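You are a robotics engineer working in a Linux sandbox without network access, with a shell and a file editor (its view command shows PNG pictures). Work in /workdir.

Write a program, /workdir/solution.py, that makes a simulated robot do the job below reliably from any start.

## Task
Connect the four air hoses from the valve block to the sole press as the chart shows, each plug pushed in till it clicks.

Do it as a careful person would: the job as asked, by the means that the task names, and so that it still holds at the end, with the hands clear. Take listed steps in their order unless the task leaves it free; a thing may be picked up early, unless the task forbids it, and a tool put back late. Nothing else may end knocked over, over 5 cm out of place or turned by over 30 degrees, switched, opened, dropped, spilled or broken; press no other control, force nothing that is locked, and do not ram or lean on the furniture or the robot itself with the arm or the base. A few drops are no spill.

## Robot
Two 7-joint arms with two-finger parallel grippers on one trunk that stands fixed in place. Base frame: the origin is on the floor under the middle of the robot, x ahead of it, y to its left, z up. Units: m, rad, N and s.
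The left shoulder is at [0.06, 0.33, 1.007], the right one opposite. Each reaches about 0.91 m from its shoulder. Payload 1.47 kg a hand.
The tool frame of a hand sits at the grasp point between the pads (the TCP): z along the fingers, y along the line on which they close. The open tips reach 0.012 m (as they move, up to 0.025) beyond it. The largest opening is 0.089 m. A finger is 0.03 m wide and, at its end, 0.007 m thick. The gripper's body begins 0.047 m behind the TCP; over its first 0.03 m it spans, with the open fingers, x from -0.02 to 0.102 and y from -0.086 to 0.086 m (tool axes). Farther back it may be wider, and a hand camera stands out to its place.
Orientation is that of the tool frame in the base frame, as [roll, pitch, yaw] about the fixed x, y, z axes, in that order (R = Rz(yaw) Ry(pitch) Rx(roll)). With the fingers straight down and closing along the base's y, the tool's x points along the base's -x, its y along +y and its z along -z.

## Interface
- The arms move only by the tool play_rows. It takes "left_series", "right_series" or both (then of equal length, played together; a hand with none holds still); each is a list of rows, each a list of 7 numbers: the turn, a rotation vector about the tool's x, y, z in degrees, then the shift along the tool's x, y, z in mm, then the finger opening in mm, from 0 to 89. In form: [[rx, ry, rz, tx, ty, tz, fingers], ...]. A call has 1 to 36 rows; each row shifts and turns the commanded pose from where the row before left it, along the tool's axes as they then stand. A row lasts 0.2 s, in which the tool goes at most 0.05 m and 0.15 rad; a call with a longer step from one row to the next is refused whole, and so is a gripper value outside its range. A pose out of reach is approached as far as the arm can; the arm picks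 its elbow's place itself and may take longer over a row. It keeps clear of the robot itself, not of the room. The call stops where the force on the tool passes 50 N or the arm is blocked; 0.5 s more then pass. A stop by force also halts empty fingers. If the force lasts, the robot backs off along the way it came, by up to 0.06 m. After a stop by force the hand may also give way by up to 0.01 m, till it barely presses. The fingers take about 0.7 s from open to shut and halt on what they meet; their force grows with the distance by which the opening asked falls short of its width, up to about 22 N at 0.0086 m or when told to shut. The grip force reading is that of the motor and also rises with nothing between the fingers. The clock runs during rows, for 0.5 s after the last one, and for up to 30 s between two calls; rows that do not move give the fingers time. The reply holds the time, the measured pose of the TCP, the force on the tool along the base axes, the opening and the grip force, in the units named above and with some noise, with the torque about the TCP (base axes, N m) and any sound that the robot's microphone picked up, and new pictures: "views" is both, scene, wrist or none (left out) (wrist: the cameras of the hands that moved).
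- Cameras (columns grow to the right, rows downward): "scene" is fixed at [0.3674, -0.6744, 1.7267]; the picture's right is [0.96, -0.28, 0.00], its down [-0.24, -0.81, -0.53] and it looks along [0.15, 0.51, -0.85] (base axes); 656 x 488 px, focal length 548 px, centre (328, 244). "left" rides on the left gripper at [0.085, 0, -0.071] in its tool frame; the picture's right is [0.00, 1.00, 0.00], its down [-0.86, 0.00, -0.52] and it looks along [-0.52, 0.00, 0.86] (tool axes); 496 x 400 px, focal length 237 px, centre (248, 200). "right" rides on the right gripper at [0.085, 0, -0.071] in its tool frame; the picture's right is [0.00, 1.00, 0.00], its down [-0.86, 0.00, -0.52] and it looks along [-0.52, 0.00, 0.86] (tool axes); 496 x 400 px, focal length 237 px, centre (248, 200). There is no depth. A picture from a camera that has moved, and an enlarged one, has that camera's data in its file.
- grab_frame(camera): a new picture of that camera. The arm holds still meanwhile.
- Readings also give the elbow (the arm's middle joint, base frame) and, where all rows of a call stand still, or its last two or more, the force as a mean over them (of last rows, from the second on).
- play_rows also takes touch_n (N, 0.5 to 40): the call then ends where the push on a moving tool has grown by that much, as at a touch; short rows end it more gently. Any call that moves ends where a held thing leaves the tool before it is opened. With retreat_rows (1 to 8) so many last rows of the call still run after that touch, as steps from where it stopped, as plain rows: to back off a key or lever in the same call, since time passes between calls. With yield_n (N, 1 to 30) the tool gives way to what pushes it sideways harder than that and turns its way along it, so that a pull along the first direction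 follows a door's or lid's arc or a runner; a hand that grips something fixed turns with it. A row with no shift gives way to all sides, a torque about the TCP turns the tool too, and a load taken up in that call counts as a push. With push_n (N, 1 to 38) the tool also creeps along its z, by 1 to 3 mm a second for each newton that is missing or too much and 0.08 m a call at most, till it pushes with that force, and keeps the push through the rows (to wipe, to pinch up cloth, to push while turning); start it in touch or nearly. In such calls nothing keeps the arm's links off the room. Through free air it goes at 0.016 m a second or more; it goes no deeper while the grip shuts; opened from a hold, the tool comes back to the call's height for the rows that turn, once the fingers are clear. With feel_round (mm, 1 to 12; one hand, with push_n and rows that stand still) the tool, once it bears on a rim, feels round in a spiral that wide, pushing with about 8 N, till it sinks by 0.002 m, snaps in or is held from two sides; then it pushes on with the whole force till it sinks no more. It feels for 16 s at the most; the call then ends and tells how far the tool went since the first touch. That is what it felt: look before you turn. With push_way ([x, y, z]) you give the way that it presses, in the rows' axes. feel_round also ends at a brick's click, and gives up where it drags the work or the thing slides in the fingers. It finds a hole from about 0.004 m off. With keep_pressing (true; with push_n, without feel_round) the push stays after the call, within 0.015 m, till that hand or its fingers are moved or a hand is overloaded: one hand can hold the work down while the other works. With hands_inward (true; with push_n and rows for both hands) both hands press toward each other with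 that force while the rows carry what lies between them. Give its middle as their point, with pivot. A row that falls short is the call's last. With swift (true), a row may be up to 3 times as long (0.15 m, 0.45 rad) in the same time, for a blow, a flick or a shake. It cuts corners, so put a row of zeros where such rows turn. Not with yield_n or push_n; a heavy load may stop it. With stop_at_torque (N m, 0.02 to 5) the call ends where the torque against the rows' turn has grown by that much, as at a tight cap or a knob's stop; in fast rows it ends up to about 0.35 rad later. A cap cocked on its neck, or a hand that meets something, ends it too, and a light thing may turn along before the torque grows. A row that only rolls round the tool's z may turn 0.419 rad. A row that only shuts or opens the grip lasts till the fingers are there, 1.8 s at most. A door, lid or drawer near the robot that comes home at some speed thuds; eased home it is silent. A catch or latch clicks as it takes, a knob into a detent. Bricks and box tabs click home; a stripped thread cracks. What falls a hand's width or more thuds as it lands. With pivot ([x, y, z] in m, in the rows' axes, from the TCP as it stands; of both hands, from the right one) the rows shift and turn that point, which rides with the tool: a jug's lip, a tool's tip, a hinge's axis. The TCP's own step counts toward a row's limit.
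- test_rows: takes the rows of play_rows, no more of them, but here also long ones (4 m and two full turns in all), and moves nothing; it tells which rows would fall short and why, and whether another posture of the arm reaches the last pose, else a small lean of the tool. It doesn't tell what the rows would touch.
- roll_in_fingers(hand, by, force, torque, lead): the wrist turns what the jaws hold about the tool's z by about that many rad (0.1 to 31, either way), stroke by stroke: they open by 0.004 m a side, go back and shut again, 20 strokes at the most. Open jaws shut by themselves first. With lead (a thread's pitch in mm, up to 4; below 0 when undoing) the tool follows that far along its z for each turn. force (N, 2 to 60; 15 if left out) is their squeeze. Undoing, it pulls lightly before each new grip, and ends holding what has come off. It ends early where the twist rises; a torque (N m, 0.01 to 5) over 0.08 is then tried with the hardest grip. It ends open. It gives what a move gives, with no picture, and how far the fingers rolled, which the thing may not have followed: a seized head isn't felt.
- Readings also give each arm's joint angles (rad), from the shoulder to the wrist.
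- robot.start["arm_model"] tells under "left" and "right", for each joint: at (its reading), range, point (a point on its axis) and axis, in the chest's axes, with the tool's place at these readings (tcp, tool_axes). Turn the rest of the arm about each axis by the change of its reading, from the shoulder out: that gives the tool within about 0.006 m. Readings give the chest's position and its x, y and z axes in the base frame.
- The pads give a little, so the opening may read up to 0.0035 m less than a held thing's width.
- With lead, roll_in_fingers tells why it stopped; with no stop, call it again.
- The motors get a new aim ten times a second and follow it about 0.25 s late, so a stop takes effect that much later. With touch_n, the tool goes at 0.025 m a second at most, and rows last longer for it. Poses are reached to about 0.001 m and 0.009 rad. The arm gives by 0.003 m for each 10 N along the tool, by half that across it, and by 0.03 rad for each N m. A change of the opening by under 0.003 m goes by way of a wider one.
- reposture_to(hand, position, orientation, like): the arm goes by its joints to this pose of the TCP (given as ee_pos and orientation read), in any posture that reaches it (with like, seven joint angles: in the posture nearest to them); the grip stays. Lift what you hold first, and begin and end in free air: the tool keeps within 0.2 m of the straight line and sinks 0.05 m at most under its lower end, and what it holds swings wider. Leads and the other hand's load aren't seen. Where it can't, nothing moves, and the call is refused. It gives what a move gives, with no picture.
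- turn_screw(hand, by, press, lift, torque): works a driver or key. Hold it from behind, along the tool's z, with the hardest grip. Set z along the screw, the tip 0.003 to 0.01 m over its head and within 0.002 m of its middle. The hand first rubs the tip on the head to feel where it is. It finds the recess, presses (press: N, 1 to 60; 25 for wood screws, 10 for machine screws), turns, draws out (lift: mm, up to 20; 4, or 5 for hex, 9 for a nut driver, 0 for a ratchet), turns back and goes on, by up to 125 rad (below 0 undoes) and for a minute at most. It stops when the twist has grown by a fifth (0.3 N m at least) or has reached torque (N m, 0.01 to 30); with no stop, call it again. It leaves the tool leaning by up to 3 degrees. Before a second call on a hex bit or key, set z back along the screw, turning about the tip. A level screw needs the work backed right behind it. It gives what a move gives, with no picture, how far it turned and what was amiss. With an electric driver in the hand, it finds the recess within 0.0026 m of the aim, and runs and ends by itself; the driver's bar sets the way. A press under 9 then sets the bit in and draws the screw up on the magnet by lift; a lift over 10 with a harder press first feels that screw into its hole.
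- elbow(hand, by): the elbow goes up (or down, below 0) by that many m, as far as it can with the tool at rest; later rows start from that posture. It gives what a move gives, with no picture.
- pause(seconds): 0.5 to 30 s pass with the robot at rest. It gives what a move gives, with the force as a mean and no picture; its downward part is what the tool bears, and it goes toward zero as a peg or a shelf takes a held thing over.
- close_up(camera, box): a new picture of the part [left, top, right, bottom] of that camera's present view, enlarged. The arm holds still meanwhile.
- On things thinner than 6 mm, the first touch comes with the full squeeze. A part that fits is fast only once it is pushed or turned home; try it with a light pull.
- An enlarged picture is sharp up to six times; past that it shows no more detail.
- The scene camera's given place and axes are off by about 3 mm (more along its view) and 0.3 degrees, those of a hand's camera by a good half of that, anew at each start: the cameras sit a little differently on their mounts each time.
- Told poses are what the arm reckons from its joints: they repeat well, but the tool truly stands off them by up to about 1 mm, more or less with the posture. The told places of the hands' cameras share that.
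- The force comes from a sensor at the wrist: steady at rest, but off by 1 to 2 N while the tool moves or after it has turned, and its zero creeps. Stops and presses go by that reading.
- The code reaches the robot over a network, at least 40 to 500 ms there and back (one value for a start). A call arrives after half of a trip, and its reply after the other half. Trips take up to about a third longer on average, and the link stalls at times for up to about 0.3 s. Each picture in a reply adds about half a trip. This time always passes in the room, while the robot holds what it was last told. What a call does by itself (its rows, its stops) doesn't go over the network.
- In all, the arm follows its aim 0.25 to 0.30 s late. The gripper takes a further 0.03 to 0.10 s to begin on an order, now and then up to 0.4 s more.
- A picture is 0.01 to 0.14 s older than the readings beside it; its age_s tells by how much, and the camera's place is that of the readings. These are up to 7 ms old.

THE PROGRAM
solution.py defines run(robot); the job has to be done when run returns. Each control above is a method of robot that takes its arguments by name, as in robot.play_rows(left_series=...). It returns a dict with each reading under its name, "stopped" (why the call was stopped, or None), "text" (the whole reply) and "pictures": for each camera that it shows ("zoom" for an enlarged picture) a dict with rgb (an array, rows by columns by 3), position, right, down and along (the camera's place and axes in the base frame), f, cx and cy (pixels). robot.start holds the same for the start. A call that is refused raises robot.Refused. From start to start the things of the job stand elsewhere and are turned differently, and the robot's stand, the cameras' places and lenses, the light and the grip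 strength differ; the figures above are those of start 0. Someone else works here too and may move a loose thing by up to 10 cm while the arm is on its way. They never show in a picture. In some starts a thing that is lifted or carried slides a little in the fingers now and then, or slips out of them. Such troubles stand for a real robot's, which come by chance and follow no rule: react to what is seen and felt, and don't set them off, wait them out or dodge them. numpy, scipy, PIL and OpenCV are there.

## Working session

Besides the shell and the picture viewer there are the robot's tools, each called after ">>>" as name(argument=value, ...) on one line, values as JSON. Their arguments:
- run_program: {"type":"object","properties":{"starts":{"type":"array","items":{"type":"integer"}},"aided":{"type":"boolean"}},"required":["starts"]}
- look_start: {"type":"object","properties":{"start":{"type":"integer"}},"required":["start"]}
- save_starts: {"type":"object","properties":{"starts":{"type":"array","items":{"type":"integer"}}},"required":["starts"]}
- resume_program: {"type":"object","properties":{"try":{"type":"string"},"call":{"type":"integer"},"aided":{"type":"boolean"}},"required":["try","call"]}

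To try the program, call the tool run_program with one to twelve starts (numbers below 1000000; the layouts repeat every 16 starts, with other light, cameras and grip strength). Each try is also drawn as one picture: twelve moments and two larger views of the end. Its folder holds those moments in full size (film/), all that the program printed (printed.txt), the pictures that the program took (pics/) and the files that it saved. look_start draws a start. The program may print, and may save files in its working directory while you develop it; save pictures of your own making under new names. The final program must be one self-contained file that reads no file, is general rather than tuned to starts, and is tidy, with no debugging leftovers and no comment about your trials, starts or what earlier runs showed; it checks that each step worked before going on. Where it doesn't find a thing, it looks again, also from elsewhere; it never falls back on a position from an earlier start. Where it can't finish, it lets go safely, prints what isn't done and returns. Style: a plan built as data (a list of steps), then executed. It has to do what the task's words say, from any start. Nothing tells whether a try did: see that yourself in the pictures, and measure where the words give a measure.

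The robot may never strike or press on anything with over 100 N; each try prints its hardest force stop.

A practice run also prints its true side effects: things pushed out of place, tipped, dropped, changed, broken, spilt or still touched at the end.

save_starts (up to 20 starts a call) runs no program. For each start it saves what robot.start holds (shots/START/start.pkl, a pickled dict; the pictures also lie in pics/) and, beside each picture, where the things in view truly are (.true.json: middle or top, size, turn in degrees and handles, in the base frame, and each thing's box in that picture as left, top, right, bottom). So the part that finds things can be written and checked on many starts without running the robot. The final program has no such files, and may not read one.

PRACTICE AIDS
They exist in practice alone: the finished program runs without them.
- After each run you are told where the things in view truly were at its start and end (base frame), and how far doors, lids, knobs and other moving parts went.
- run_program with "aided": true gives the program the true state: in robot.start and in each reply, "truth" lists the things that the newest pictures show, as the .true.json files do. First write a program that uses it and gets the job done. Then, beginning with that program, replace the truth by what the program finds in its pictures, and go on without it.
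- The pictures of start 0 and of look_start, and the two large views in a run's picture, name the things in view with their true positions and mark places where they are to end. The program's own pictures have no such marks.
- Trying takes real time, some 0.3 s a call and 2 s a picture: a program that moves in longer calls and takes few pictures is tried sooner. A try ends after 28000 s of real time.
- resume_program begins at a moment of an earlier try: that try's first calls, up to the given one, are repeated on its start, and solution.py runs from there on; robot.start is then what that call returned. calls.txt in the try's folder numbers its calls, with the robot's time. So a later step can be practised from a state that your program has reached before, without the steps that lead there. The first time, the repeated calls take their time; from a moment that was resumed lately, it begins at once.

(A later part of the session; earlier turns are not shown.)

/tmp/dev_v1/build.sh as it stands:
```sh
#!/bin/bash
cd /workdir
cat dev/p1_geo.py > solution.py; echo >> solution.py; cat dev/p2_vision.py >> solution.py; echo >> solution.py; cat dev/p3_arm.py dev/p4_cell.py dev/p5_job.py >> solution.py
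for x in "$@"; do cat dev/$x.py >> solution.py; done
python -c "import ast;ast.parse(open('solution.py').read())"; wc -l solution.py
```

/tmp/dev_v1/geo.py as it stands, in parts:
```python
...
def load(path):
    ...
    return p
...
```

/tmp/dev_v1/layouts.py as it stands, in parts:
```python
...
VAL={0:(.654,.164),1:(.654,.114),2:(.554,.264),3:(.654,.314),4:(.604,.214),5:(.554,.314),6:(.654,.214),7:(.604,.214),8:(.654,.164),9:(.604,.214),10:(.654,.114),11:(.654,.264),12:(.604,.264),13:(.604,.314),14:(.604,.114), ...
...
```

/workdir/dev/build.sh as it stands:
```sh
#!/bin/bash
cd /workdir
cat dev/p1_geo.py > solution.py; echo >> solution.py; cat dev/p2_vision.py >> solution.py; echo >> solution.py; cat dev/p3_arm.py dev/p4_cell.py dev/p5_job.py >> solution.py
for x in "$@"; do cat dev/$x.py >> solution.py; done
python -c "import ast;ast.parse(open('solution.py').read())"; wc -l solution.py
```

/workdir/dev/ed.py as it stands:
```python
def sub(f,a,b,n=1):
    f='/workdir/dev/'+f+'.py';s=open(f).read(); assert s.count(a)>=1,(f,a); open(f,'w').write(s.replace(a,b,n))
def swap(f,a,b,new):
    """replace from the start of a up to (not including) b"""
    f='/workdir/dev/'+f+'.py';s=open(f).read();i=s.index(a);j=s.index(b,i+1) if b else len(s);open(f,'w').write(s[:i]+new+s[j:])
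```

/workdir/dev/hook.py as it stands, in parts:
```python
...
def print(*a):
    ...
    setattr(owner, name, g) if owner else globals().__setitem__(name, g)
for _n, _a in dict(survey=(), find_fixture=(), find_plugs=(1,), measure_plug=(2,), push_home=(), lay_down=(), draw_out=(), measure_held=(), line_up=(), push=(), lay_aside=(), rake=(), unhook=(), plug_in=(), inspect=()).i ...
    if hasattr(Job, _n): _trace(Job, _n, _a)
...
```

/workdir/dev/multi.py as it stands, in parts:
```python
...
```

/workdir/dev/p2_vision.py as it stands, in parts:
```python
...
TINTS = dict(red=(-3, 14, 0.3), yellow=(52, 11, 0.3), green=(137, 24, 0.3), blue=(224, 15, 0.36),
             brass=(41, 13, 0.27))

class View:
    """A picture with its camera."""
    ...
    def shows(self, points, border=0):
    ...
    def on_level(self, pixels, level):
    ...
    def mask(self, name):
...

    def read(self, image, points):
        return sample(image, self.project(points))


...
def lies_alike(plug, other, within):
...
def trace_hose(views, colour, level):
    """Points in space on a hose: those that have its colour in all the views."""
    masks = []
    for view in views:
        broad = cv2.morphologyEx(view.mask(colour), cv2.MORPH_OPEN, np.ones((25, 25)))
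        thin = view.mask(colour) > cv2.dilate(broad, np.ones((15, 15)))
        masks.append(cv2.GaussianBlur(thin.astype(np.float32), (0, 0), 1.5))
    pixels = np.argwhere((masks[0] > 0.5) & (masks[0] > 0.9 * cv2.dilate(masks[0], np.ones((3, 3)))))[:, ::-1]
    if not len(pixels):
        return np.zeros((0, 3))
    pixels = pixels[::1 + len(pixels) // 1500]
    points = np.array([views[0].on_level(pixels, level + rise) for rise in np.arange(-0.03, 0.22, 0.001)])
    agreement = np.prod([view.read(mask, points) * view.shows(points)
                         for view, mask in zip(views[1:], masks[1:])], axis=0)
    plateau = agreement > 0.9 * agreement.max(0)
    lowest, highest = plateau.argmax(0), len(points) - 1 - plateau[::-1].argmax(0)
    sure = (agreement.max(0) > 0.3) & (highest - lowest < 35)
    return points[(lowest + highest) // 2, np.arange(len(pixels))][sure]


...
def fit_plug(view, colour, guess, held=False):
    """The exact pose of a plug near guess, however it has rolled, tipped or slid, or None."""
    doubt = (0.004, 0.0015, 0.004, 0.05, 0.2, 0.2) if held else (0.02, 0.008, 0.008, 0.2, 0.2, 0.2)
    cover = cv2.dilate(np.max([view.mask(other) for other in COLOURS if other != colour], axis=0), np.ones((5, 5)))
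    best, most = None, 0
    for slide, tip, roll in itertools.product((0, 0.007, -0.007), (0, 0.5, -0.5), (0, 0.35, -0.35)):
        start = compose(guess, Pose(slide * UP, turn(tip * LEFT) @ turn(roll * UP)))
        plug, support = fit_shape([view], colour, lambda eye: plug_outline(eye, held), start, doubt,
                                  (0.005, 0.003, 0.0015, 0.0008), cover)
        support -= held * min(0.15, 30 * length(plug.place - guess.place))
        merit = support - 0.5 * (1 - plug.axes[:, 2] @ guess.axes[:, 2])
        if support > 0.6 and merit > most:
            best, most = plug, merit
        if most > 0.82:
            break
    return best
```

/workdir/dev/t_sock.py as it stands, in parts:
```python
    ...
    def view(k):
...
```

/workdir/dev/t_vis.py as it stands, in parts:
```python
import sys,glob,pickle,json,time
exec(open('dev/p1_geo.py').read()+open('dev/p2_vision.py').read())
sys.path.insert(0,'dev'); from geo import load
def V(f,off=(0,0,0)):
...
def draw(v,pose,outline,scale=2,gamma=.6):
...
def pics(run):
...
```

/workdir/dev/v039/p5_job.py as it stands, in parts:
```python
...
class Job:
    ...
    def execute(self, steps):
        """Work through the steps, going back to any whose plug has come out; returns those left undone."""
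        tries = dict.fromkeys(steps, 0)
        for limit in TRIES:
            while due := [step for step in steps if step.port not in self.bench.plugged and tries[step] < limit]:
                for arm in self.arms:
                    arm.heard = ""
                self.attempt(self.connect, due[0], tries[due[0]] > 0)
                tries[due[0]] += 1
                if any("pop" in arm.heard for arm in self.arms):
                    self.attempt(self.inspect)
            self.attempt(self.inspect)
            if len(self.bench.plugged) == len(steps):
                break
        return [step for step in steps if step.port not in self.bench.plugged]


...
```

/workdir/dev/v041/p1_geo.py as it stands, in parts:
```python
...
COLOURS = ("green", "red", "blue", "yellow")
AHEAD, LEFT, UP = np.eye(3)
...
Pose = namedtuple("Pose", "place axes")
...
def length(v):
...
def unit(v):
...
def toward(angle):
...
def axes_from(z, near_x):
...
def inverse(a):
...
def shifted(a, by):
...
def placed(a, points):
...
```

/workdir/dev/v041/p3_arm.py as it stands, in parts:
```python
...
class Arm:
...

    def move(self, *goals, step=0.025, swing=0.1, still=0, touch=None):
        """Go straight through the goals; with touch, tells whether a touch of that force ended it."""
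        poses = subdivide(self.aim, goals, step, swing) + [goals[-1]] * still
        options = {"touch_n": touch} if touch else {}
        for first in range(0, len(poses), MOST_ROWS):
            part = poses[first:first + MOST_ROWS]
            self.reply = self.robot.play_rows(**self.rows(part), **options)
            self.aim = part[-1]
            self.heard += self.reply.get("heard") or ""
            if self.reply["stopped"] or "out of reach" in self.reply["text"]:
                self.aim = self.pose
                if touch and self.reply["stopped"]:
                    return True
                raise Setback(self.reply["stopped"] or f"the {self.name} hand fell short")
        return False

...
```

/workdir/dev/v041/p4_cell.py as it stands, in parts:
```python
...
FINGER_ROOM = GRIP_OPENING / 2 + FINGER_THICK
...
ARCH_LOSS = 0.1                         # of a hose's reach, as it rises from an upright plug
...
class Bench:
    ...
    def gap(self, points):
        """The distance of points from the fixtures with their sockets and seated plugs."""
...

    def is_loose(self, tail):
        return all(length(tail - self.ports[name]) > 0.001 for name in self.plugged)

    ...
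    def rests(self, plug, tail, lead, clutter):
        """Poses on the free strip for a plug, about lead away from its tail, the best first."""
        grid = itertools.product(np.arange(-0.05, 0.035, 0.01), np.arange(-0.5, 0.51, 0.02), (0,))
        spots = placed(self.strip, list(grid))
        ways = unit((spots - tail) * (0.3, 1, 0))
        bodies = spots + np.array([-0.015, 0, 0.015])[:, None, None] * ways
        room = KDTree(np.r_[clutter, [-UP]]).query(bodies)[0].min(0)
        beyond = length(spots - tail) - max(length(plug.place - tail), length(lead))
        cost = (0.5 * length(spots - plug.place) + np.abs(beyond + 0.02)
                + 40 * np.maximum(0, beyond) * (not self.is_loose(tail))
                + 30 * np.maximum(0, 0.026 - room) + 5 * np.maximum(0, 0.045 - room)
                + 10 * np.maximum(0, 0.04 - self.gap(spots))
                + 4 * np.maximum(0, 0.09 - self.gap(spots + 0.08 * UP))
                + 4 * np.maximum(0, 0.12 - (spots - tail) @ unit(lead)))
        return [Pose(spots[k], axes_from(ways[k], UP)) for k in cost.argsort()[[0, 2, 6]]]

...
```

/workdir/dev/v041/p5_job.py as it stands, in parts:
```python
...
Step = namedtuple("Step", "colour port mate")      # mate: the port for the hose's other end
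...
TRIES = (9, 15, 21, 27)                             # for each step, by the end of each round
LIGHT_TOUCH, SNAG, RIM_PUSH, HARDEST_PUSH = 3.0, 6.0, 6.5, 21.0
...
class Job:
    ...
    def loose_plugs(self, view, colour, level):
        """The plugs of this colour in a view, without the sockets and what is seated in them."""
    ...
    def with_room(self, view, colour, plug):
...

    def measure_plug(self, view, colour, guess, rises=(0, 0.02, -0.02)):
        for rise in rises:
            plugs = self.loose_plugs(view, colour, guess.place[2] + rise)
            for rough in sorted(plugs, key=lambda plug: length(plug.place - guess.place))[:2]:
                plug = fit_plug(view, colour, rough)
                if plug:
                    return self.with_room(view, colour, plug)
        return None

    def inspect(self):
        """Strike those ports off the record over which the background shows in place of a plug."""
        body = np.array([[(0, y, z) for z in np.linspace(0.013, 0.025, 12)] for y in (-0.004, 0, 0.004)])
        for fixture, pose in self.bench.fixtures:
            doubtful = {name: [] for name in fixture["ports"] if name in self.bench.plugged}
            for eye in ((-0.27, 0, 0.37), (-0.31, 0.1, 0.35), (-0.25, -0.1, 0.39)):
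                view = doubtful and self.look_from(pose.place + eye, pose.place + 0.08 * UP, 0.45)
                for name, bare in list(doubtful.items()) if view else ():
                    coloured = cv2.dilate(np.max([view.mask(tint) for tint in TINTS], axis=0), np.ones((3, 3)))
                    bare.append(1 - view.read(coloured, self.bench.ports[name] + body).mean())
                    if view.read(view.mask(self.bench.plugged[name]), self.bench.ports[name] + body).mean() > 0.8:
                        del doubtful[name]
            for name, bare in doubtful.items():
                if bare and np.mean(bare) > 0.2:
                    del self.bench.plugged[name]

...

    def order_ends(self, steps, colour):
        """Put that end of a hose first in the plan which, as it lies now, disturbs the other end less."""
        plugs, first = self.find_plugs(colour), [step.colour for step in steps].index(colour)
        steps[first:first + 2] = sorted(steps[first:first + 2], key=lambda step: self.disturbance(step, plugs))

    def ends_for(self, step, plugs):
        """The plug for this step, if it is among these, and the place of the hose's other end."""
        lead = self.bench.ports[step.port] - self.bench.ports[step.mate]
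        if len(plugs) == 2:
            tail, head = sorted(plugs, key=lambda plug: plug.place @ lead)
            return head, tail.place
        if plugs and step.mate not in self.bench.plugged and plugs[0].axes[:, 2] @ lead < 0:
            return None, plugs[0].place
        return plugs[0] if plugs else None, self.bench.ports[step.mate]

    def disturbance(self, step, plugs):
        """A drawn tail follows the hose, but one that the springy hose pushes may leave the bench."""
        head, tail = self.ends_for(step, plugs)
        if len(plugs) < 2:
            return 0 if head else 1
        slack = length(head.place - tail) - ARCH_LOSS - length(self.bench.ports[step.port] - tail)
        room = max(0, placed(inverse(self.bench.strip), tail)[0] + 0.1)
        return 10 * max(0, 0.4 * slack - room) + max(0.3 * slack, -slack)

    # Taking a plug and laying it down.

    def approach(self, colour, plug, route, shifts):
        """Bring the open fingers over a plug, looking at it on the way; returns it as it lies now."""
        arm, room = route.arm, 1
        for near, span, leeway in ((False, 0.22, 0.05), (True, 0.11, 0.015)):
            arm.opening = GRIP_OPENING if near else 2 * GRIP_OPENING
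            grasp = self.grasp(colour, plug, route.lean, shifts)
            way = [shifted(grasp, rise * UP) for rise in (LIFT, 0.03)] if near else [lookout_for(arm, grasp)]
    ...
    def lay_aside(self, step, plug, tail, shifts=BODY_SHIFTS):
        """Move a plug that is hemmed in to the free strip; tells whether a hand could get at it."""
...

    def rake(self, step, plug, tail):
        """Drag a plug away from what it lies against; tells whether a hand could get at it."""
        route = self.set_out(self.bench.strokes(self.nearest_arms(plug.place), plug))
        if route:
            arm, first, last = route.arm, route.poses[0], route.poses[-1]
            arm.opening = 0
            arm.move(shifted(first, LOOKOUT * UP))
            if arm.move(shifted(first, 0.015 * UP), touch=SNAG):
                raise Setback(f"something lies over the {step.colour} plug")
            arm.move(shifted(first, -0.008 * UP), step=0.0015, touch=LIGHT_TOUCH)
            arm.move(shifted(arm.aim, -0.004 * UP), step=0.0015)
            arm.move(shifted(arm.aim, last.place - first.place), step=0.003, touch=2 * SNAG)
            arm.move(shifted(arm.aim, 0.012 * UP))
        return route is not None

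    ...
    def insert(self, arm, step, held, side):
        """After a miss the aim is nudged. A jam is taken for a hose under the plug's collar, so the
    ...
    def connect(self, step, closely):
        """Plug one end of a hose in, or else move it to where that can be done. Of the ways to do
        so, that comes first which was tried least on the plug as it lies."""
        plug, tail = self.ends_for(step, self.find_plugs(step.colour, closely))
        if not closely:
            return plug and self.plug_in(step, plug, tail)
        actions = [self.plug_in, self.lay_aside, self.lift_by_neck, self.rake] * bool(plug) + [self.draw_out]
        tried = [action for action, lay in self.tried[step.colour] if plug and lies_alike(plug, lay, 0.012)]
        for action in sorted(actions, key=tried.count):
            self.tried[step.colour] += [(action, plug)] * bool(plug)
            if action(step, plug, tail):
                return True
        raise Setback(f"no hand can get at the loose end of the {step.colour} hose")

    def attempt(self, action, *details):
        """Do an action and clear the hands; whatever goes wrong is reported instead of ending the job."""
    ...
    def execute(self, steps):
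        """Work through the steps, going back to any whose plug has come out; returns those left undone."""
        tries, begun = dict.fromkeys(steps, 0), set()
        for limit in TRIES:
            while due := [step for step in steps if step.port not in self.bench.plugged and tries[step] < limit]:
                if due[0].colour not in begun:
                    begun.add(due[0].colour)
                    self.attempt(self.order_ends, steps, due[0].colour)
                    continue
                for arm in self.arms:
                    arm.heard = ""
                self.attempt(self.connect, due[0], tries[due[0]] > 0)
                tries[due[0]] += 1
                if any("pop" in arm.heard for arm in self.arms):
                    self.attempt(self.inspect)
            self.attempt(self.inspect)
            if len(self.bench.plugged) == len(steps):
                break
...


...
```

View /tmp/m.png

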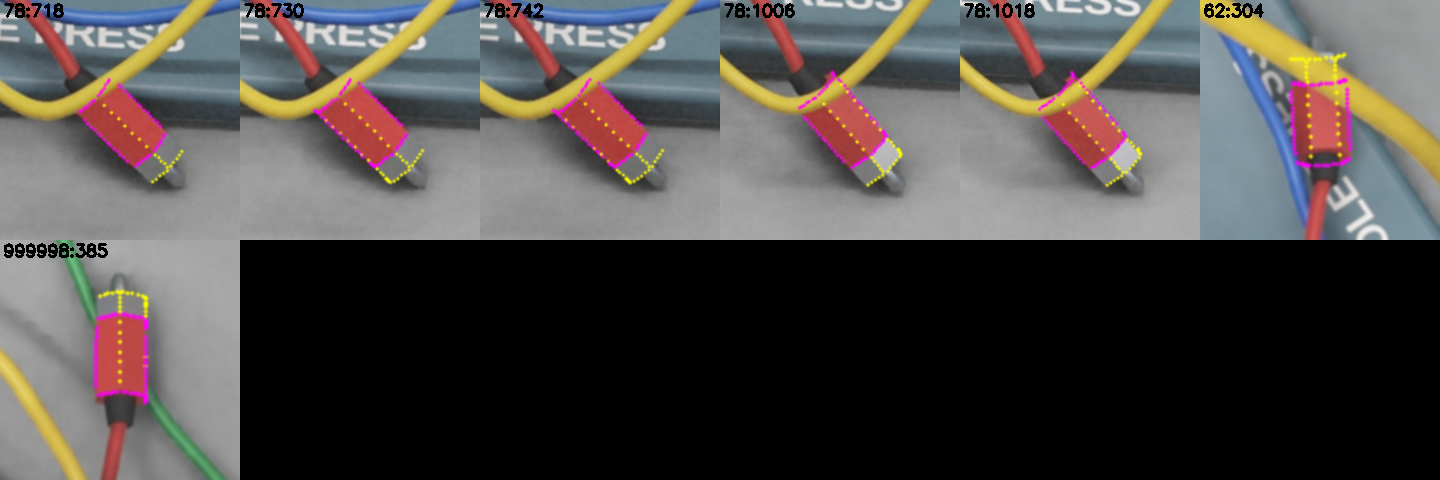

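```bash
cd /workdir && grep -B1 -E "#(779|797|899|953|979) .*measure_plug" runs/041_start78/trace.txt | cut -c1-220; cat > /tmp/t2.py <<'EOF'
import sys;sys.path.insert(0,'/workdir/dev')
from t_vis import *
import t_vis
np.set_printoptions(precision=4,suppress=True)
fs=t_vis.fit_shape;S=[]
def f(*a):
    r=fs(*a);S.append((round(float(r[1]),2),round(float(r[0].axes[2,2]),2)));return r
t_vis.fit_shape=f
for run,ns in (('041_start78',(722,734,843,438,779,797,899,953)),):
  d='/workdir/runs/'+run;log=pickle.load(open(d+'/log.pkl','rb'));P=pics(d);cal=[e for e in log if e[0]=='state'][0][4]
  for n in ns:
    v=View(load(P[n][:-4]),*cal[1]);prev=[e for e in log if e[0]=='plug' and e[1]<n and e[3]][-1]
    own=[e for e in log if e[0]=='plug' and e[1]==n]
    for tag,g in [('prev',prev[3])]+[('own',e[2]) for e in own[:1]]:
        S.clear();r=fit_plug(v,prev[6],Pose(*g));print(n,tag,r and (r.place,r.axes[:,2].round(2)),sorted(set(S))[::-1][:7])
EOF
python /tmp/t2.py
```

```text
     supports [0.6, 0.56, 0.59, 0.58, 0.55, 0.56, 0.61, 0.61, 0.61, 0.61, 0.54, 0.6, 0.41, 0.39, 0.41, 0.61, 0.6, 0.6, 0.56, 0.56, 0.56, 0.4, 0.39, 0.31, 0.49, 0.38, 0.61]
  #779 t=1719 measure_plug red -> P([ 0.5354 -0.1341  0.752 ] z=[-0.548 -0.781  0.299] room 1.000)
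--
     supports [0.61, 0.58, 0.6, 0.59, 0.57, 0.57, 0.61, 0.61, 0.6, 0.55, 0.55, 0.6, 0.47, 0.42, 0.44, 0.61, 0.52, 0.6, 0.39, 0.45, 0.48, 0.41, 0.4, 0.31, 0.48, 0.37, 0.61]
  #797 t=1768 measure_plug red -> P([ 0.5352 -0.1341  0.7523] z=[-0.547 -0.783  0.297] room 1.000)
--
     supports [0.62, 0.58, 0.6, 0.61, 0.57, 0.59, 0.54, 0.59, 0.57, 0.55, 0.55, 0.42, 0.47, 0.52, 0.46, 0.35, 0.48, 0.39, 0.38, 0.4, 0.38, 0.44, 0.42, 0.44, 0.51, 0.5, 0.53]
  #899 t=2033 measure_plug red -> P([ 0.5378 -0.125   0.7476] z=[-0.452 -0.885  0.112] room 1.000)
--
     supports [0.45, 0.45, 0.61, 0.61, 0.61, 0.61, 0.57, 0.57, 0.57, 0.57, 0.57, 0.47, 0.44, 0.36, 0.45, 0.49, 0.56, 0.57, 0.55, 0.57, 0.45, 0.42, 0.4, 0.37, 0.52, 0.34, 0.52]
  #953 t=2168 measure_plug red -> P([ 0.5359 -0.1345  0.7512] z=[-0.596 -0.751  0.286] room 1.000)
--
     supports [0.44, 0.47, 0.61, 0.59, 0.59, 0.58, 0.59, 0.59, 0.59, 0.56, 0.49, 0.46, 0.47, 0.37, 0.46, 0.5, 0.55, 0.49, 0.61, 0.56, 0.45, 0.4, 0.4, 0.41, 0.51, 0.34, 0.52]
  #979 t=2238 measure_plug red -> P([ 0.5357 -0.1348  0.7516] z=[-0.597 -0.754  0.274] room 1.000)
722 prev (array([ 0.5363, -0.1339,  0.7577]), array([-0.41, -0.74, -0.53])) [(0.81, -0.51), (0.81, -0.53), (0.8, -0.63), (0.79, -0.52), (0.79, -0.63), (0.75, -0.47), (0.74, -0.48)]
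734 prev (array([ 0.535 , -0.1335,  0.7588]), array([-0.43, -0.76, -0.49])) [(0.8, -0.48), (0.8, -0.49), (0.8, -0.5), (0.79, -0.52), (0.77, -0.64), (0.77, -0.65), (0.77, -0.66)]
843 prev (array([ 0.5364, -0.1289,  0.7588]), array([-0.38, -0.74, -0.55])) [(0.86, -0.55)]
438 prev (array([ 0.5379, -0.091 ,  0.7595]), array([-0.36, -0.61, -0.71])) [(0.71, -0.71), (0.69, -0.53), (0.69, -0.54), (0.69, -0.56), (0.69, -0.57), (0.64, -0.56), (0.6, -0.58)]
779 prev (array([ 0.5344, -0.1344,  0.7571]), array([-0.44, -0.79, -0.42])) [(0.74, -0.42), (0.73, 0.32), (0.73, 0.31), (0.73, -0.41), (0.73, -0.72), (0.72, -0.57), (0.71, -0.51)]
779 own (array([ 0.5354, -0.1341,  0.752 ]), array([-0.55, -0.78,  0.3 ])) [(0.74, 0.3), (0.74, -0.39), (0.73, 0.26), (0.73, -0.38), (0.73, -0.39), (0.73, -0.45), (0.73, -0.71)]
797 prev (array([ 0.5344, -0.1345,  0.7559]), array([-0.45, -0.8 , -0.4 ])) [(0.75, -0.4), (0.74, -0.41), (0.73, 0.32), (0.73, -0.4), (0.73, -0.72), (0.72, 0.33), (0.68, -0.82)]
797 own (array([ 0.5352, -0.1341,  0.7523]), array([-0.55, -0.78,  0.3 ])) [(0.76, 0.3), (0.75, -0.4), (0.74, 0.28), (0.74, -0.39), (0.73, -0.39), (0.73, -0.71), (0.72, 0.32)]
899 prev (array([ 0.536 , -0.1284,  0.7571]), array([-0.39, -0.75, -0.53])) [(0.76, -0.77), (0.75, -0.53), (0.74, 0.29), (0.74, 0.12), (0.7, 0.16), (0.7, -0.82), (0.69, -0.66)]
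899 own (array([ 0.5378, -0.125 ,  0.7476]), array([-0.45, -0.89,  0.11])) [(0.74, 0.11), (0.73, 0.14), (0.72, 0.13), (0.71, 0.47), (0.7, 0.18), (0.69, 0.19), (0.69, -0.81)]
953 prev (array([ 0.5347, -0.1348,  0.757 ]), array([-0.48, -0.75, -0.46])) [(0.75, 0.33), (0.72, -0.46), (0.71, -0.46), (0.7, 0.35), (0.65, 0.4), (0.63, 0.02), (0.63, -0.75)]
953 own (array([ 0.5359, -0.1345,  0.7512]), array([-0.6 , -0.75,  0.29])) [(0.74, 0.29), (0.73, 0.31), (0.73, 0.29), (0.71, -0.44), (0.7, -0.44), (0.69, 0.33), (0.68, -0.51)]
```

```bash
cd /workdir && python - <<'EOF'
import sys; sys.path.insert(0,'dev')
from ed import *
sub('p2_vision','''    cover = cv2.dilate(np.max([view.mask(other) for other in COLOURS if other != colour], axis=0), np.ones((5, 5)))
''','''    cover = view.cover([other for other in COLOURS if other != colour], 5)
''')
sub('p2_vision','''    def read(self, image, points):''','''    def cover(self, names, spread):
        return cv2.dilate(np.max([self.mask(name) for name in names], axis=0), np.ones((spread, spread)))

    def read(self, image, points):''')
sub('p2_vision','''        merit = support - 0.5 * (1 - plug.axes[:, 2] @ guess.axes[:, 2])
''','''        pin_raised = max(0, plug.axes[2, 2] - 0.05)        # unlikely: a hose lifts the other end
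        merit = support - 0.5 * (1 - plug.axes[:, 2] @ guess.axes[:, 2]) - 0.3 * pin_raised
''')
sub('p2_vision','''             brass=(41, 13, 0.27))''','''             brass=(41, 13, 0.27), orange=(18, 12, 0.3))''')
sub('p2_vision','''        broad = cv2.morphologyEx(view.mask(colour), cv2.MORPH_OPEN, np.ones((25, 25)))
''','''        alike = view.cover([colour] + ["orange"] * (colour == "red"), 1)
        broad = cv2.morphologyEx(alike, cv2.MORPH_OPEN, np.ones((25, 25)))
''')
sub('p5_job','''                    coloured = cv2.dilate(np.max([view.mask(tint) for tint in TINTS], axis=0), np.ones((3, 3)))
''','''                    coloured = view.cover(COLOURS + ("brass",), 3)
''')
swap('p5_job','    def measure_plug(','    def inspect(','''    def measure_plug(self, view, colour, guess, rises=(0, 0.02, -0.02)):
        """Spotting takes a plug to lie flat and in full view, so guess itself is a start for the fit too."""
        sightings = (self.loose_plugs(view, colour, guess.place[2] + rise) for rise in rises)
        spotted = (rough for plugs in sightings
                   for rough in sorted(plugs, key=lambda plug: length(plug.place - guess.place))[:2])
        tilted = abs(guess.axes[2, 2]) > 0.15
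        for rough in itertools.chain([guess], spotted) if tilted else itertools.chain(spotted, [guess]):
            plug = fit_plug(view, colour, rough)
            if plug:
                return self.with_room(view, colour, plug)
        return None

''')
EOF
cat > /tmp/t3.py <<'EOF'
import sys,re;sys.path.insert(0,'/workdir/dev')
from t_vis import *
import t_vis
np.set_printoptions(precision=3,suppress=True)
fs=t_vis.fit_shape;S=[]
def f(*a):
    r=fs(*a);S.append(round(float(r[1]),2));return r
t_vis.fit_shape=f
rng=np.random.default_rng(0);ims=[]
for run in ('041_start78','039_start44','032_start58','040_start300002','040_start777781','041_start67','041_start76','040_start62'):
  d='/workdir/runs/'+run;log=pickle.load(open(d+'/log.pkl','rb'));P=pics(d)
  for n,c in re.findall(r'#(\d+) t=\d+ measure_plug (\w+) -> None',open(d+'/trace.txt').read())[:4]:
    v=V(P[int(n)][:-4]);px=np.argwhere(cv2.erode(v.mask(c),np.ones((9,9))))[:,::-1];S.clear();R=[]
    for k in range(5 if len(px) else 0):
        g=Pose(v.on_level(px[rng.integers(len(px))],.748),axes_from(toward(rng.uniform(0,7)),UP));R.append(fit_plug(v,c,g))
    R=[r for r in R if r];print(run,n,c,max(S,default=0),[(r.place,r.axes[:,2]) for r in R])
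    im=draw(v,R[0],plug_outline,1) if R else (v.rgb[:,:,::-1]).clip(0,255).astype(np.uint8).copy();cv2.putText(im,run[9:]+':'+n+c,(3,26),0,.9,(0,0,0),2);ims.append(cv2.resize(im,(248,200)))
ims+=[ims[0]*0]*(-len(ims)%6);cv2.imwrite('/tmp/m.png',np.vstack([np.hstack(ims[i:i+6]) for i in range(0,len(ims),6)]))
EOF
time python /tmp/t3.py
```

```text
041_start78 438 red 0.54 []
041_start78 445 red 0 []
041_start78 447 red 0 []
041_start78 449 red 0 []
039_start44 28 red 0.34 []
039_start44 30 red 0.34 []
039_start44 32 red 0.35 []
039_start44 34 red 0.26 []
032_start58 624 red 0 []
032_start58 626 red 0 []
032_start58 628 red 0 []
032_start58 674 red 0 []
040_start300002 34 red 0.34 []
040_start300002 36 red 0.34 []
040_start300002 38 red 0.37 []
040_start300002 239 red 0.34 []
040_start777781 204 red 0.37 []
040_start777781 206 red 0.29 []
040_start777781 208 red 0.34 []
041_start67 382 green 0.68 [(array([ 0.56 , -0.   ,  0.761]), array([0.505, 0.238, 0.83 ]))]
041_start67 391 green 0.57 []
041_start67 397 green 0.52 []
041_start76 342 green 0.65 [(array([0.578, 0.192, 0.69 ]), array([-0.862, -0.505, -0.046])), (array([0.577, 0.192, 0.69 ]), array([0.862, 0.504, 0.047]))]
040_start62 298 red 0.56 []
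040_start62 304 red 0.76 [(array([ 0.563, -0.122,  0.738]), array([-0.904, -0.41 , -0.121])), (array([ 0.556, -0.123,  0.776]), array([-0.523, -0.848,  0.087]))]
040_start62 310 red 0.61 [(array([ 0.557, -0.123,  0.769]), array([-0.412, -0.81 , -0.417]))]
040_start62 317 red 0.75 [(array([ 0.555, -0.123,  0.74 ]), array([ 0.503,  0.848, -0.165])), (array([ 0.557, -0.128,  0.762]), array([ 0.858, -0.513, -0.006]))]
real	0m32.942s
user	0m32.153s
sys	0m0.108s
```

View /tmp/m.png

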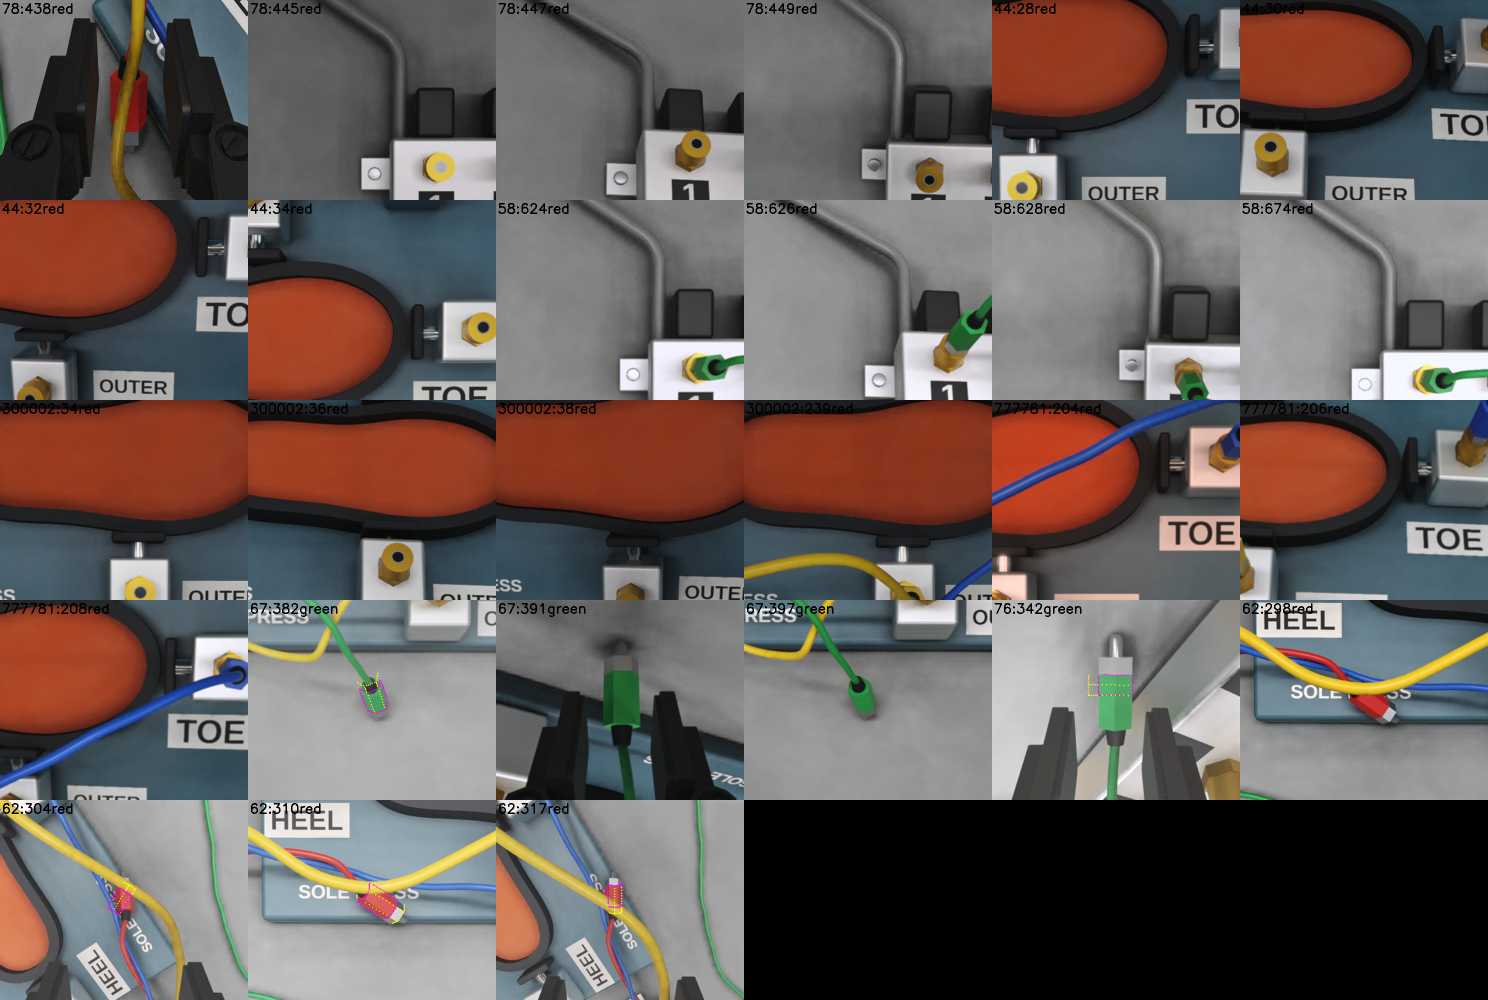

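```bash
cd /workdir && cat dev/layouts.py | cut -c1-400 | head -5; cat > /tmp/t4.py <<'EOF'
import sys,re;sys.path.insert(0,'/workdir/dev')
from t_vis import *
from layouts import *
ims=[]
for s in (14,10,12,2,3,13,5,4):
    v=V(f'shots/{s}/pics/000_scene');st=np.r_[VAL[s],.74]+(.056,-.354,0)+(-.19,.17,0)
    X,Y=np.mgrid[.3:-.3:-.0025,.9:-.9:-.0025];pts=st+np.dstack([X,Y,0*X])
    im=(v.read(v.rgb,pts)*v.shows(pts)[...,None])[:,:,::-1].clip(0,255).astype(np.uint8).copy()
    for y in(-.5,.5,-.6,.6): im[:,int((.9-y)/.0025)]=(0,0,255)
    for x in(-.05,.03): im[int((.3-x)/.0025)]=(0,0,255)
    cv2.putText(im,str(s),(3,26),0,.9,(0,255,255),2);ims.append(im)
cv2.imwrite('/tmp/m.png',np.vstack([np.hstack(ims[i:i+2]) for i in range(0,len(ims),2)]))
EOF
python /tmp/t4.py
```

```text
import json,numpy as np
VAL={0:(.654,.164),1:(.654,.114),2:(.554,.264),3:(.654,.314),4:(.604,.214),5:(.554,.314),6:(.654,.214),7:(.604,.214),8:(.654,.164),9:(.604,.214),10:(.654,.114),11:(.654,.264),12:(.604,.264),13:(.604,.314),14:(.604,.114),15:(.604,.164)}
def layout(s):
    T={}
    for c in('scene','left','right'):
```

View /tmp/m.png

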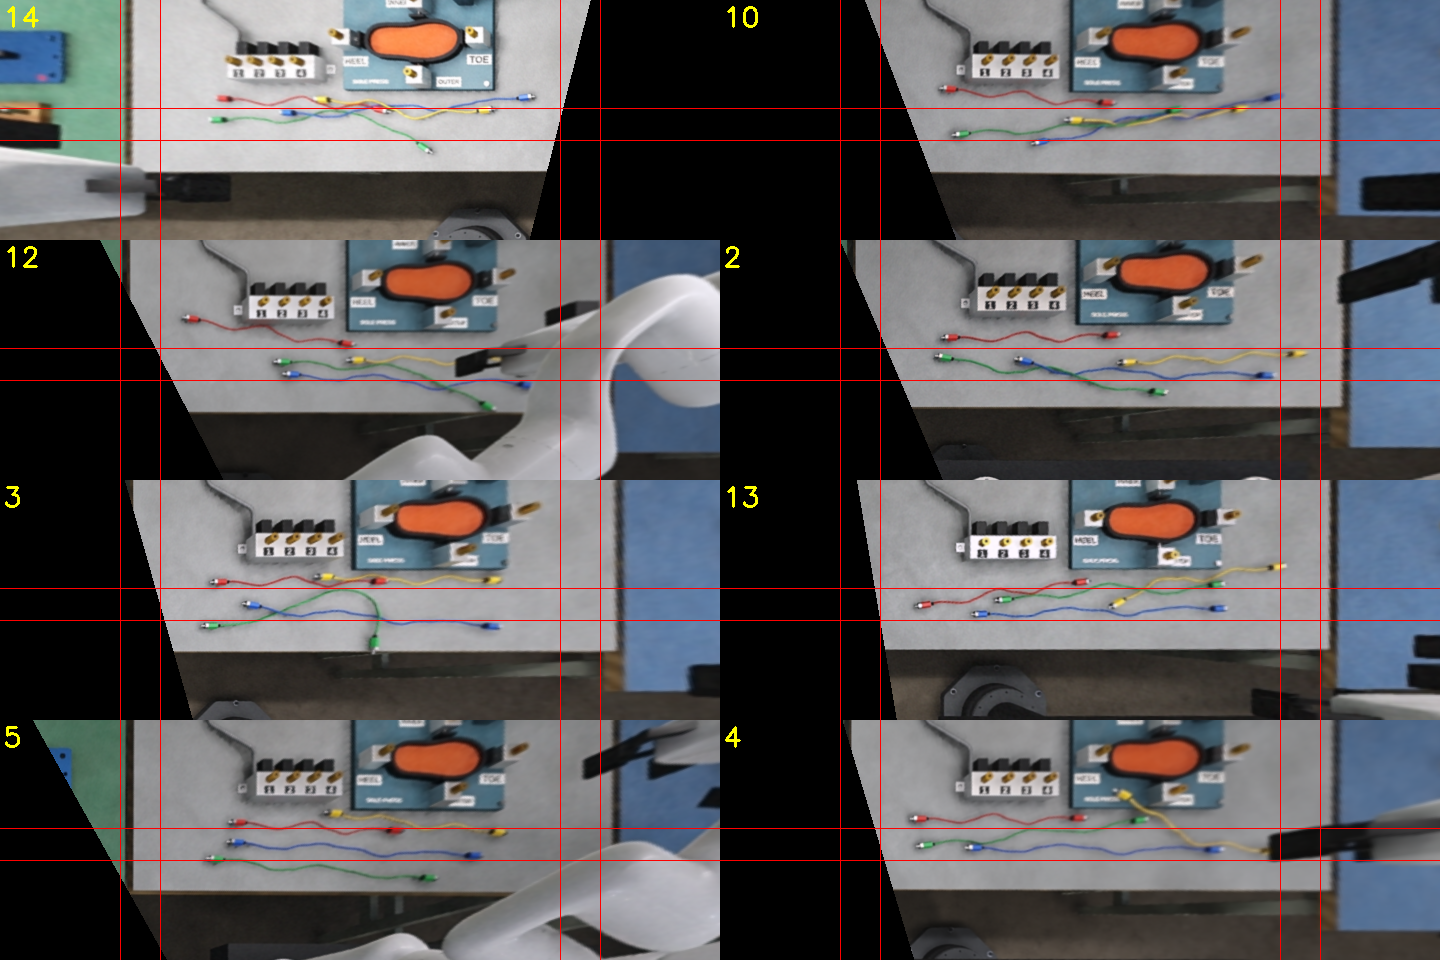

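```bash
cd /workdir && python - <<'EOF'
import sys; sys.path.insert(0,'dev')
from ed import *
swap('p5_job','    def order_ends(','    def ends_for(','')
swap('p5_job','    def disturbance(','    # Taking a plug','''    def precedence(self, step):
        """Of a hose's two ends, one that is hemmed in or hidden goes first, while it can still be towed
        out; otherwise that one does which disturbs the other less. A drawn tail follows the hose, but
        one that the springy hose pushes may leave the bench."""
        plugs = self.last_seen[step.colour]
        head, tail = self.ends_for(step, plugs)
        if len(plugs) < 2:
            return 1 if head else 0
        slack = length(head.place - tail) - ARCH_LOSS - length(self.bench.ports[step.port] - tail)
        room = max(0, placed(inverse(self.bench.strip), tail)[0] + 0.1)
        return 10 * max(0, 0.4 * slack - room) + max(0.3 * slack, -slack) - 0.5 * self.bench.hems_in(head.place)

''')
sub('p5_job','''    def rake(self''','''    def tow(self, step, plug, tail):
        """Draw a plug away from the fixtures by the hose's other end; tells whether that was loose for it."""
        stuck = plug.place if plug else self.bench.ports[step.port]
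        other = next((other for other in self.last_seen[step.colour] if other is not plug), None)
        return (other is not None and self.bench.hems_in(stuck)
                and self.lay_aside(Step(step.colour, step.mate, step.port), other, stuck))

    def rake(self''')
swap('p5_job','        actions = [self.plug_in, self.lay_aside','            if action(step, plug, tail):','''        actions = [self.plug_in, self.tow, self.lay_aside, self.lift_by_neck, self.draw_out, self.rake]
        lay = plug or Pose(self.bench.ports[step.port], np.eye(3))
        tried = [action for action, before in self.tried[step.colour] if lies_alike(lay, before, 0.012)]
        for action in sorted(actions if plug else [self.tow, self.draw_out], key=tried.count):
            self.tried[step.colour].append((action, lay))
''')
swap('p5_job','        tries, begun =','                if any("pop"','''        tries = dict.fromkeys(steps, 0)
        for limit in TRIES:
            while due := [step for step in steps if step.port not in self.bench.plugged and tries[step] < limit]:
                ends = [step for step in due if step.colour == due[0].colour]
                for arm in self.arms:
                    arm.heard = ""
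                if len(ends) == 2:
                    self.attempt(self.find_plugs, due[0].colour)
                step = min(ends, key=self.precedence)
                self.attempt(self.connect, step, tries[step] > 0)
                tries[step] += 1
''')
sub('p4_cell','''    def is_loose(self, tail):''','''    def hems_in(self, point):
        return self.gap(point) < FINGER_ROOM

    def is_loose(self, tail):''')
sub('p4_cell','''        """Poses on the free strip for a plug, about lead away from its tail, the best first."""
''','''        """Poses on the free strip for a plug, the best first: about lead away from its tail, or as far
        as draws a loose tail clear of the fixtures."""
''')
sub('p4_cell','''        beyond = length(spots - tail) - max(length(plug.place - tail), length(lead))
        cost = (0.5 * length(spots - plug.place) + np.abs(beyond + 0.02)
                + 40 * np.maximum(0, beyond) * (not self.is_loose(tail))
''','''        span, apart = length(plug.place - tail), length(spots - tail)
        beyond = apart - max(span, length(lead))
        trailing = spots + np.minimum(span + 0.03, apart)[:, None] * unit((tail - spots) * (1, 1, 0))
        cost = (0.5 * length(spots - plug.place) + np.abs(beyond + 0.02)
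                + np.maximum(0, 15 * (0.045 - self.gap(trailing)) if self.is_loose(tail) else 40 * beyond)
''')
# rake with a held push
sub('p3_arm','def move(self, *goals, step=0.025, swing=0.1, still=0, touch=None):','def move(self, *goals, step=0.025, swing=0.1, still=0, touch=None, **options):')
sub('p3_arm','''        options = {"touch_n": touch} if touch else {}
''','''        if touch:
            options["touch_n"] = touch
''')
sub('p5_job','''            arm.move(shifted(arm.aim, -0.004 * UP), step=0.0015)
            arm.move(shifted(arm.aim, last.place - first.place), step=0.003, touch=2 * SNAG)
            arm.move(shifted(arm.aim, 0.012 * UP))
''','''            arm.move(shifted(arm.aim, last.place - first.place), step=0.0015, touch=2 * SNAG, push_n=SNAG)
            arm.aim = arm.pose
            arm.move(shifted(arm.aim, 0.02 * UP))
''')
EOF
bash dev/build.sh hook; grep -E "STEP" runs/041_start78/trace.txt | head -12
```

```text
1751 solution.py
#22 t=39 STEP ('yellow', 'OUTER', '4')
#60 t=120 STEP ('yellow', '4', 'OUTER')
#61 t=120 STEP ('yellow', '4', 'OUTER')
#86 t=187 STEP ('yellow', '4', 'OUTER')
#129 t=273 STEP ('blue', 'TOE', '3')
#166 t=358 STEP ('blue', '3', 'TOE')
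#167 t=358 STEP ('blue', '3', 'TOE')
#192 t=424 STEP ('blue', '3', 'TOE')
#238 t=513 STEP ('red', '2', 'HEEL')
#279 t=595 STEP ('red', 'HEEL', '2')
#285 t=595 STEP ('red', 'HEEL', '2')
#321 t=671 STEP ('red', 'HEEL', '2')
```

>>> save_starts(starts=[78,20012,67,76,61,999998])

```text
shots/78: start.pkl, pics/000_scene.true.json, pics/000_right.true.json, pics/000_left.true.json
shots/20012: start.pkl, pics/000_scene.true.json, pics/000_right.true.json, pics/000_left.true.json
shots/67: start.pkl, pics/000_scene.true.json, pics/000_right.true.json, pics/000_left.true.json
shots/76: start.pkl, pics/000_scene.true.json, pics/000_right.true.json, pics/000_left.true.json
shots/61: start.pkl, pics/000_scene.true.json, pics/000_right.true.json, pics/000_left.true.json
shots/999998: start.pkl, pics/000_scene.true.json, pics/000_right.true.json, pics/000_left.true.json
```

```bash
cd /workdir && sed -i 's/rake=(), unhook/rake=(), tow=(), unhook/' dev/hook.py && python dev/mkres.py 041_start78 238 2,HEEL 7 && bash dev/build.sh hook res
```

```text
1760 solution.py
```

>>> resume_program(try="041_start78", call=238)

```text
start 78: the program ran to its end; ended at 947 s after 195 calls; force stops 0; side effects: none; picture: runs/043_start78/film.png
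truly, at the start (base frame, m): green air hose middle [0.471, 0.012, 0.743]; green hose plug middle [0.473, 0.277, 0.747], turned 91.0 degrees; green hose plug middle [0.402, -0.238, 0.747], turned -29.0 degrees; red air hose middle [0.516, 0.065, 0.743]; red hose plug middle [0.526, 0.262, 0.747], turned -129.0 degrees; red hose plug middle [0.497, -0.131, 0.748], turned -103.0 degrees; blue air hose middle [0.504, -0.192, 0.744]; blue hose plug middle [0.491, 0.103, 0.748], turned -93.0 degrees; blue hose plug middle [0.528, -0.489, 0.747], turned -171.0 degrees; yellow air hose middle [0.5, -0.185, 0.745]; yellow hose plug middle [0.523, 0.018, 0.747], turned -4.0 degrees; yellow hose plug middle [0.498, -0.39, 0.747], turned -143.0 degrees
truly, at the end (base frame, m): green air hose middle [0.472, 0.013, 0.743]; green hose plug middle [0.473, 0.278, 0.747], turned 8.0 degrees; green hose plug middle [0.402, -0.238, 0.747], turned -32.0 degrees; red air hose middle [0.651, 0.057, 0.903]; red hose plug middle [0.604, 0.14, 0.811], turned -45.0 degrees; red hose plug middle [0.66, -0.067, 0.827], turned -89.0 degrees; blue air hose middle [0.594, -0.159, 0.851]; blue hose plug middle [0.604, 0.089, 0.811], turned -70.0 degrees; blue hose plug middle [0.663, -0.382, 0.828], turned -140.0 degrees; yellow air hose middle [0.598, -0.102, 0.902]; yellow hose plug middle [0.604, 0.04, 0.811], turned -30.0 degrees; yellow hose plug middle [0.57, -0.24, 0.827], turned -118.0 degrees
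left []
calls 195 clock 946.3 real 665
```

```bash
cd /workdir && cat > dev/story.sh <<'EOF'
#!/bin/bash
# story.sh RUN [lines]: steps, finds and actions of a try
grep -E "STEP|Setback|find_plugs|(tow|lay_aside|rake|draw_out|plug_in) -> True|limit|Error|HEARD (thud|pop)|Not done" /workdir/runs/$1/trace.txt | sed -E 's/ +/ /g; s/ t=[0-9]+//; s/ room 1.000//g; s/find_plugs //' | cut -c1-170 | uniq -f1 | head -${2:-60}
EOF
bash dev/story.sh 043_start78; python dev/multi.py '043_78:1,36+,56-64,100-110' cols=5 s=.55
```

```text
 #6 red -> [P([0.5235 0.2548 0.7473] z=[0.035 0.999 0. ])]
#6 STEP ('red', 'HEEL', '2')
 #13 red -> [P([0.5236 0.2548 0.7473] z=[0.035 0.999 0. ])]
#20 STEP ('red', 'HEEL', '2')
 #35 red -> [P([0.5243 0.2583 0.7492] z=[0.046 0.999 0.024]), P([ 0.6013 -0.1131 0.7681] z=[ 0.434 -0.9 -0.045])]
 #52 lay_aside -> True
 #52 tow -> True
 #57 red -> [P([0.5499 0.008 0.7473] z=[ 0.438 -0.899 0. ]), P([0.417 0.3698 0.7473] z=[-0.242 0.97 0. ])]
#57 STEP ('red', 'HEEL', '2')
 #65 red -> [P([0.5483 0.0127 0.7503] z=[ 0.435 -0.9 0.009]), P([0.4168 0.372 0.7491] z=[-0.128 0.991 0.032])]
 #80 lay_aside -> True
 #80 tow -> True
 #86 red -> [P([0.5268 0.06 0.7473] z=[ 0.309 -0.951 0. ]), P([0.4222 0.4322 0.7473] z=[-0.174 0.985 0. ])]
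#86 STEP ('red', '2', 'HEEL')
 #88 red -> [P([0.5269 0.0602 0.7473] z=[ 0.309 -0.951 0. ]), P([0.4223 0.432 0.7473] z=[-0.174 0.985 0. ])]
 #120 plug_in -> True
#124 STEP ('red', 'HEEL', '2')
 #128 red -> [P([ 0.5485 -0.012 0.7498] z=[-0.059 -0.998 0.028])]
 #144 lay_aside -> True
#148 STEP ('red', 'HEEL', '2')
 #152 red -> [P([ 0.4629 -0.0094 0.7485] z=[-0.446 -0.895 -0.004])]
 #185 plug_in -> True
mismatch 71 70
```

View /tmp/m.png

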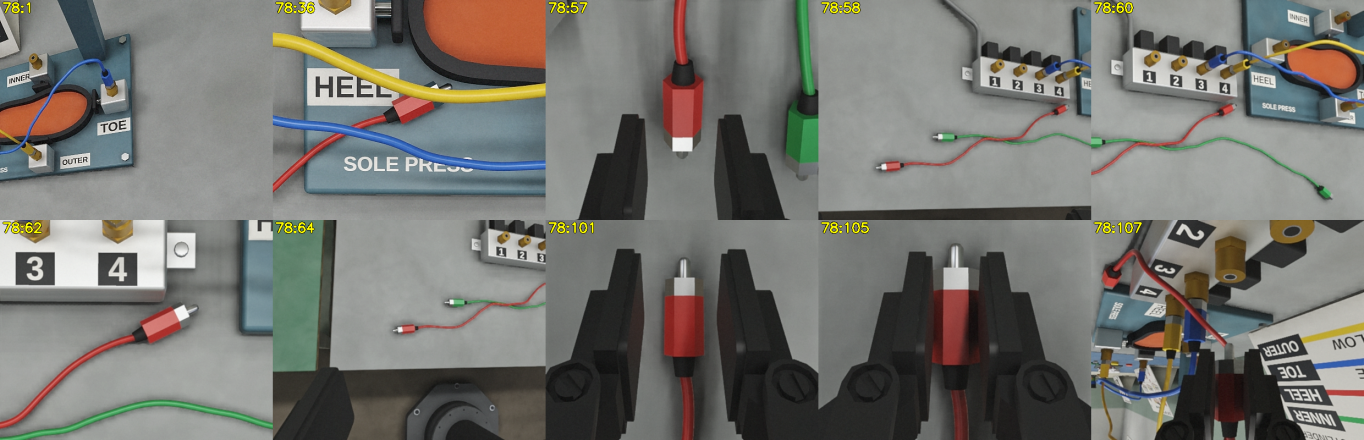

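```bash
cd /workdir && python dev/mkres.py 041_start78 410 HEEL 6 && bash dev/build.sh hook res
```

```text
1760 solution.py
```

>>> resume_program(try="041_start78", call=410)

```text
start 78: the program ran to its end; ended at 1013 s after 51 calls; force stops 0; side effects: none; picture: runs/044_start78/film.png
truly, at the start (base frame, m): green air hose middle [0.471, 0.012, 0.743]; green hose plug middle [0.473, 0.277, 0.747], turned 91.0 degrees; green hose plug middle [0.402, -0.238, 0.747], turned -29.0 degrees; red air hose middle [0.516, 0.065, 0.743]; red hose plug middle [0.526, 0.262, 0.747], turned -129.0 degrees; red hose plug middle [0.497, -0.131, 0.748], turned -103.0 degrees; blue air hose middle [0.504, -0.192, 0.744]; blue hose plug middle [0.491, 0.103, 0.748], turned -93.0 degrees; blue hose plug middle [0.528, -0.489, 0.747], turned -171.0 degrees; yellow air hose middle [0.5, -0.185, 0.745]; yellow hose plug middle [0.523, 0.018, 0.747], turned -4.0 degrees; yellow hose plug middle [0.498, -0.39, 0.747], turned -143.0 degrees
truly, at the end (base frame, m): green air hose middle [0.472, 0.013, 0.743]; green hose plug middle [0.473, 0.278, 0.747], turned 9.0 degrees; green hose plug middle [0.402, -0.238, 0.747], turned -35.0 degrees; red air hose middle [0.632, 0.05, 0.849]; red hose plug middle [0.53, 0.161, 0.752], turned 63.0 degrees; red hose plug middle [0.66, -0.067, 0.826], turned 149.0 degrees; blue air hose middle [0.643, -0.15, 0.835]; blue hose plug middle [0.604, 0.09, 0.811], turned -70.0 degrees; blue hose plug middle [0.664, -0.382, 0.828], turned -133.0 degrees; yellow air hose middle [0.589, -0.101, 0.82]; yellow hose plug middle [0.604, 0.039, 0.811], turned -31.0 degrees; yellow hose plug middle [0.57, -0.24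, 0.828], turned -114.0 degrees
left []
calls 50 clock 1012.6 real 329
```

```bash
cd /workdir && bash dev/story.sh $(ls runs | tail -1); python dev/mkres.py 040_start20012 266 1,INNER 7 && bash dev/build.sh hook res
```

```text
#0 STEP ('red', 'HEEL', '2')
 #4 red -> [P([ 0.5583 -0.1784 0.7648] z=[ 0.341 -0.94 0.025])]
 #36 plug_in -> True
1760 solution.py
```

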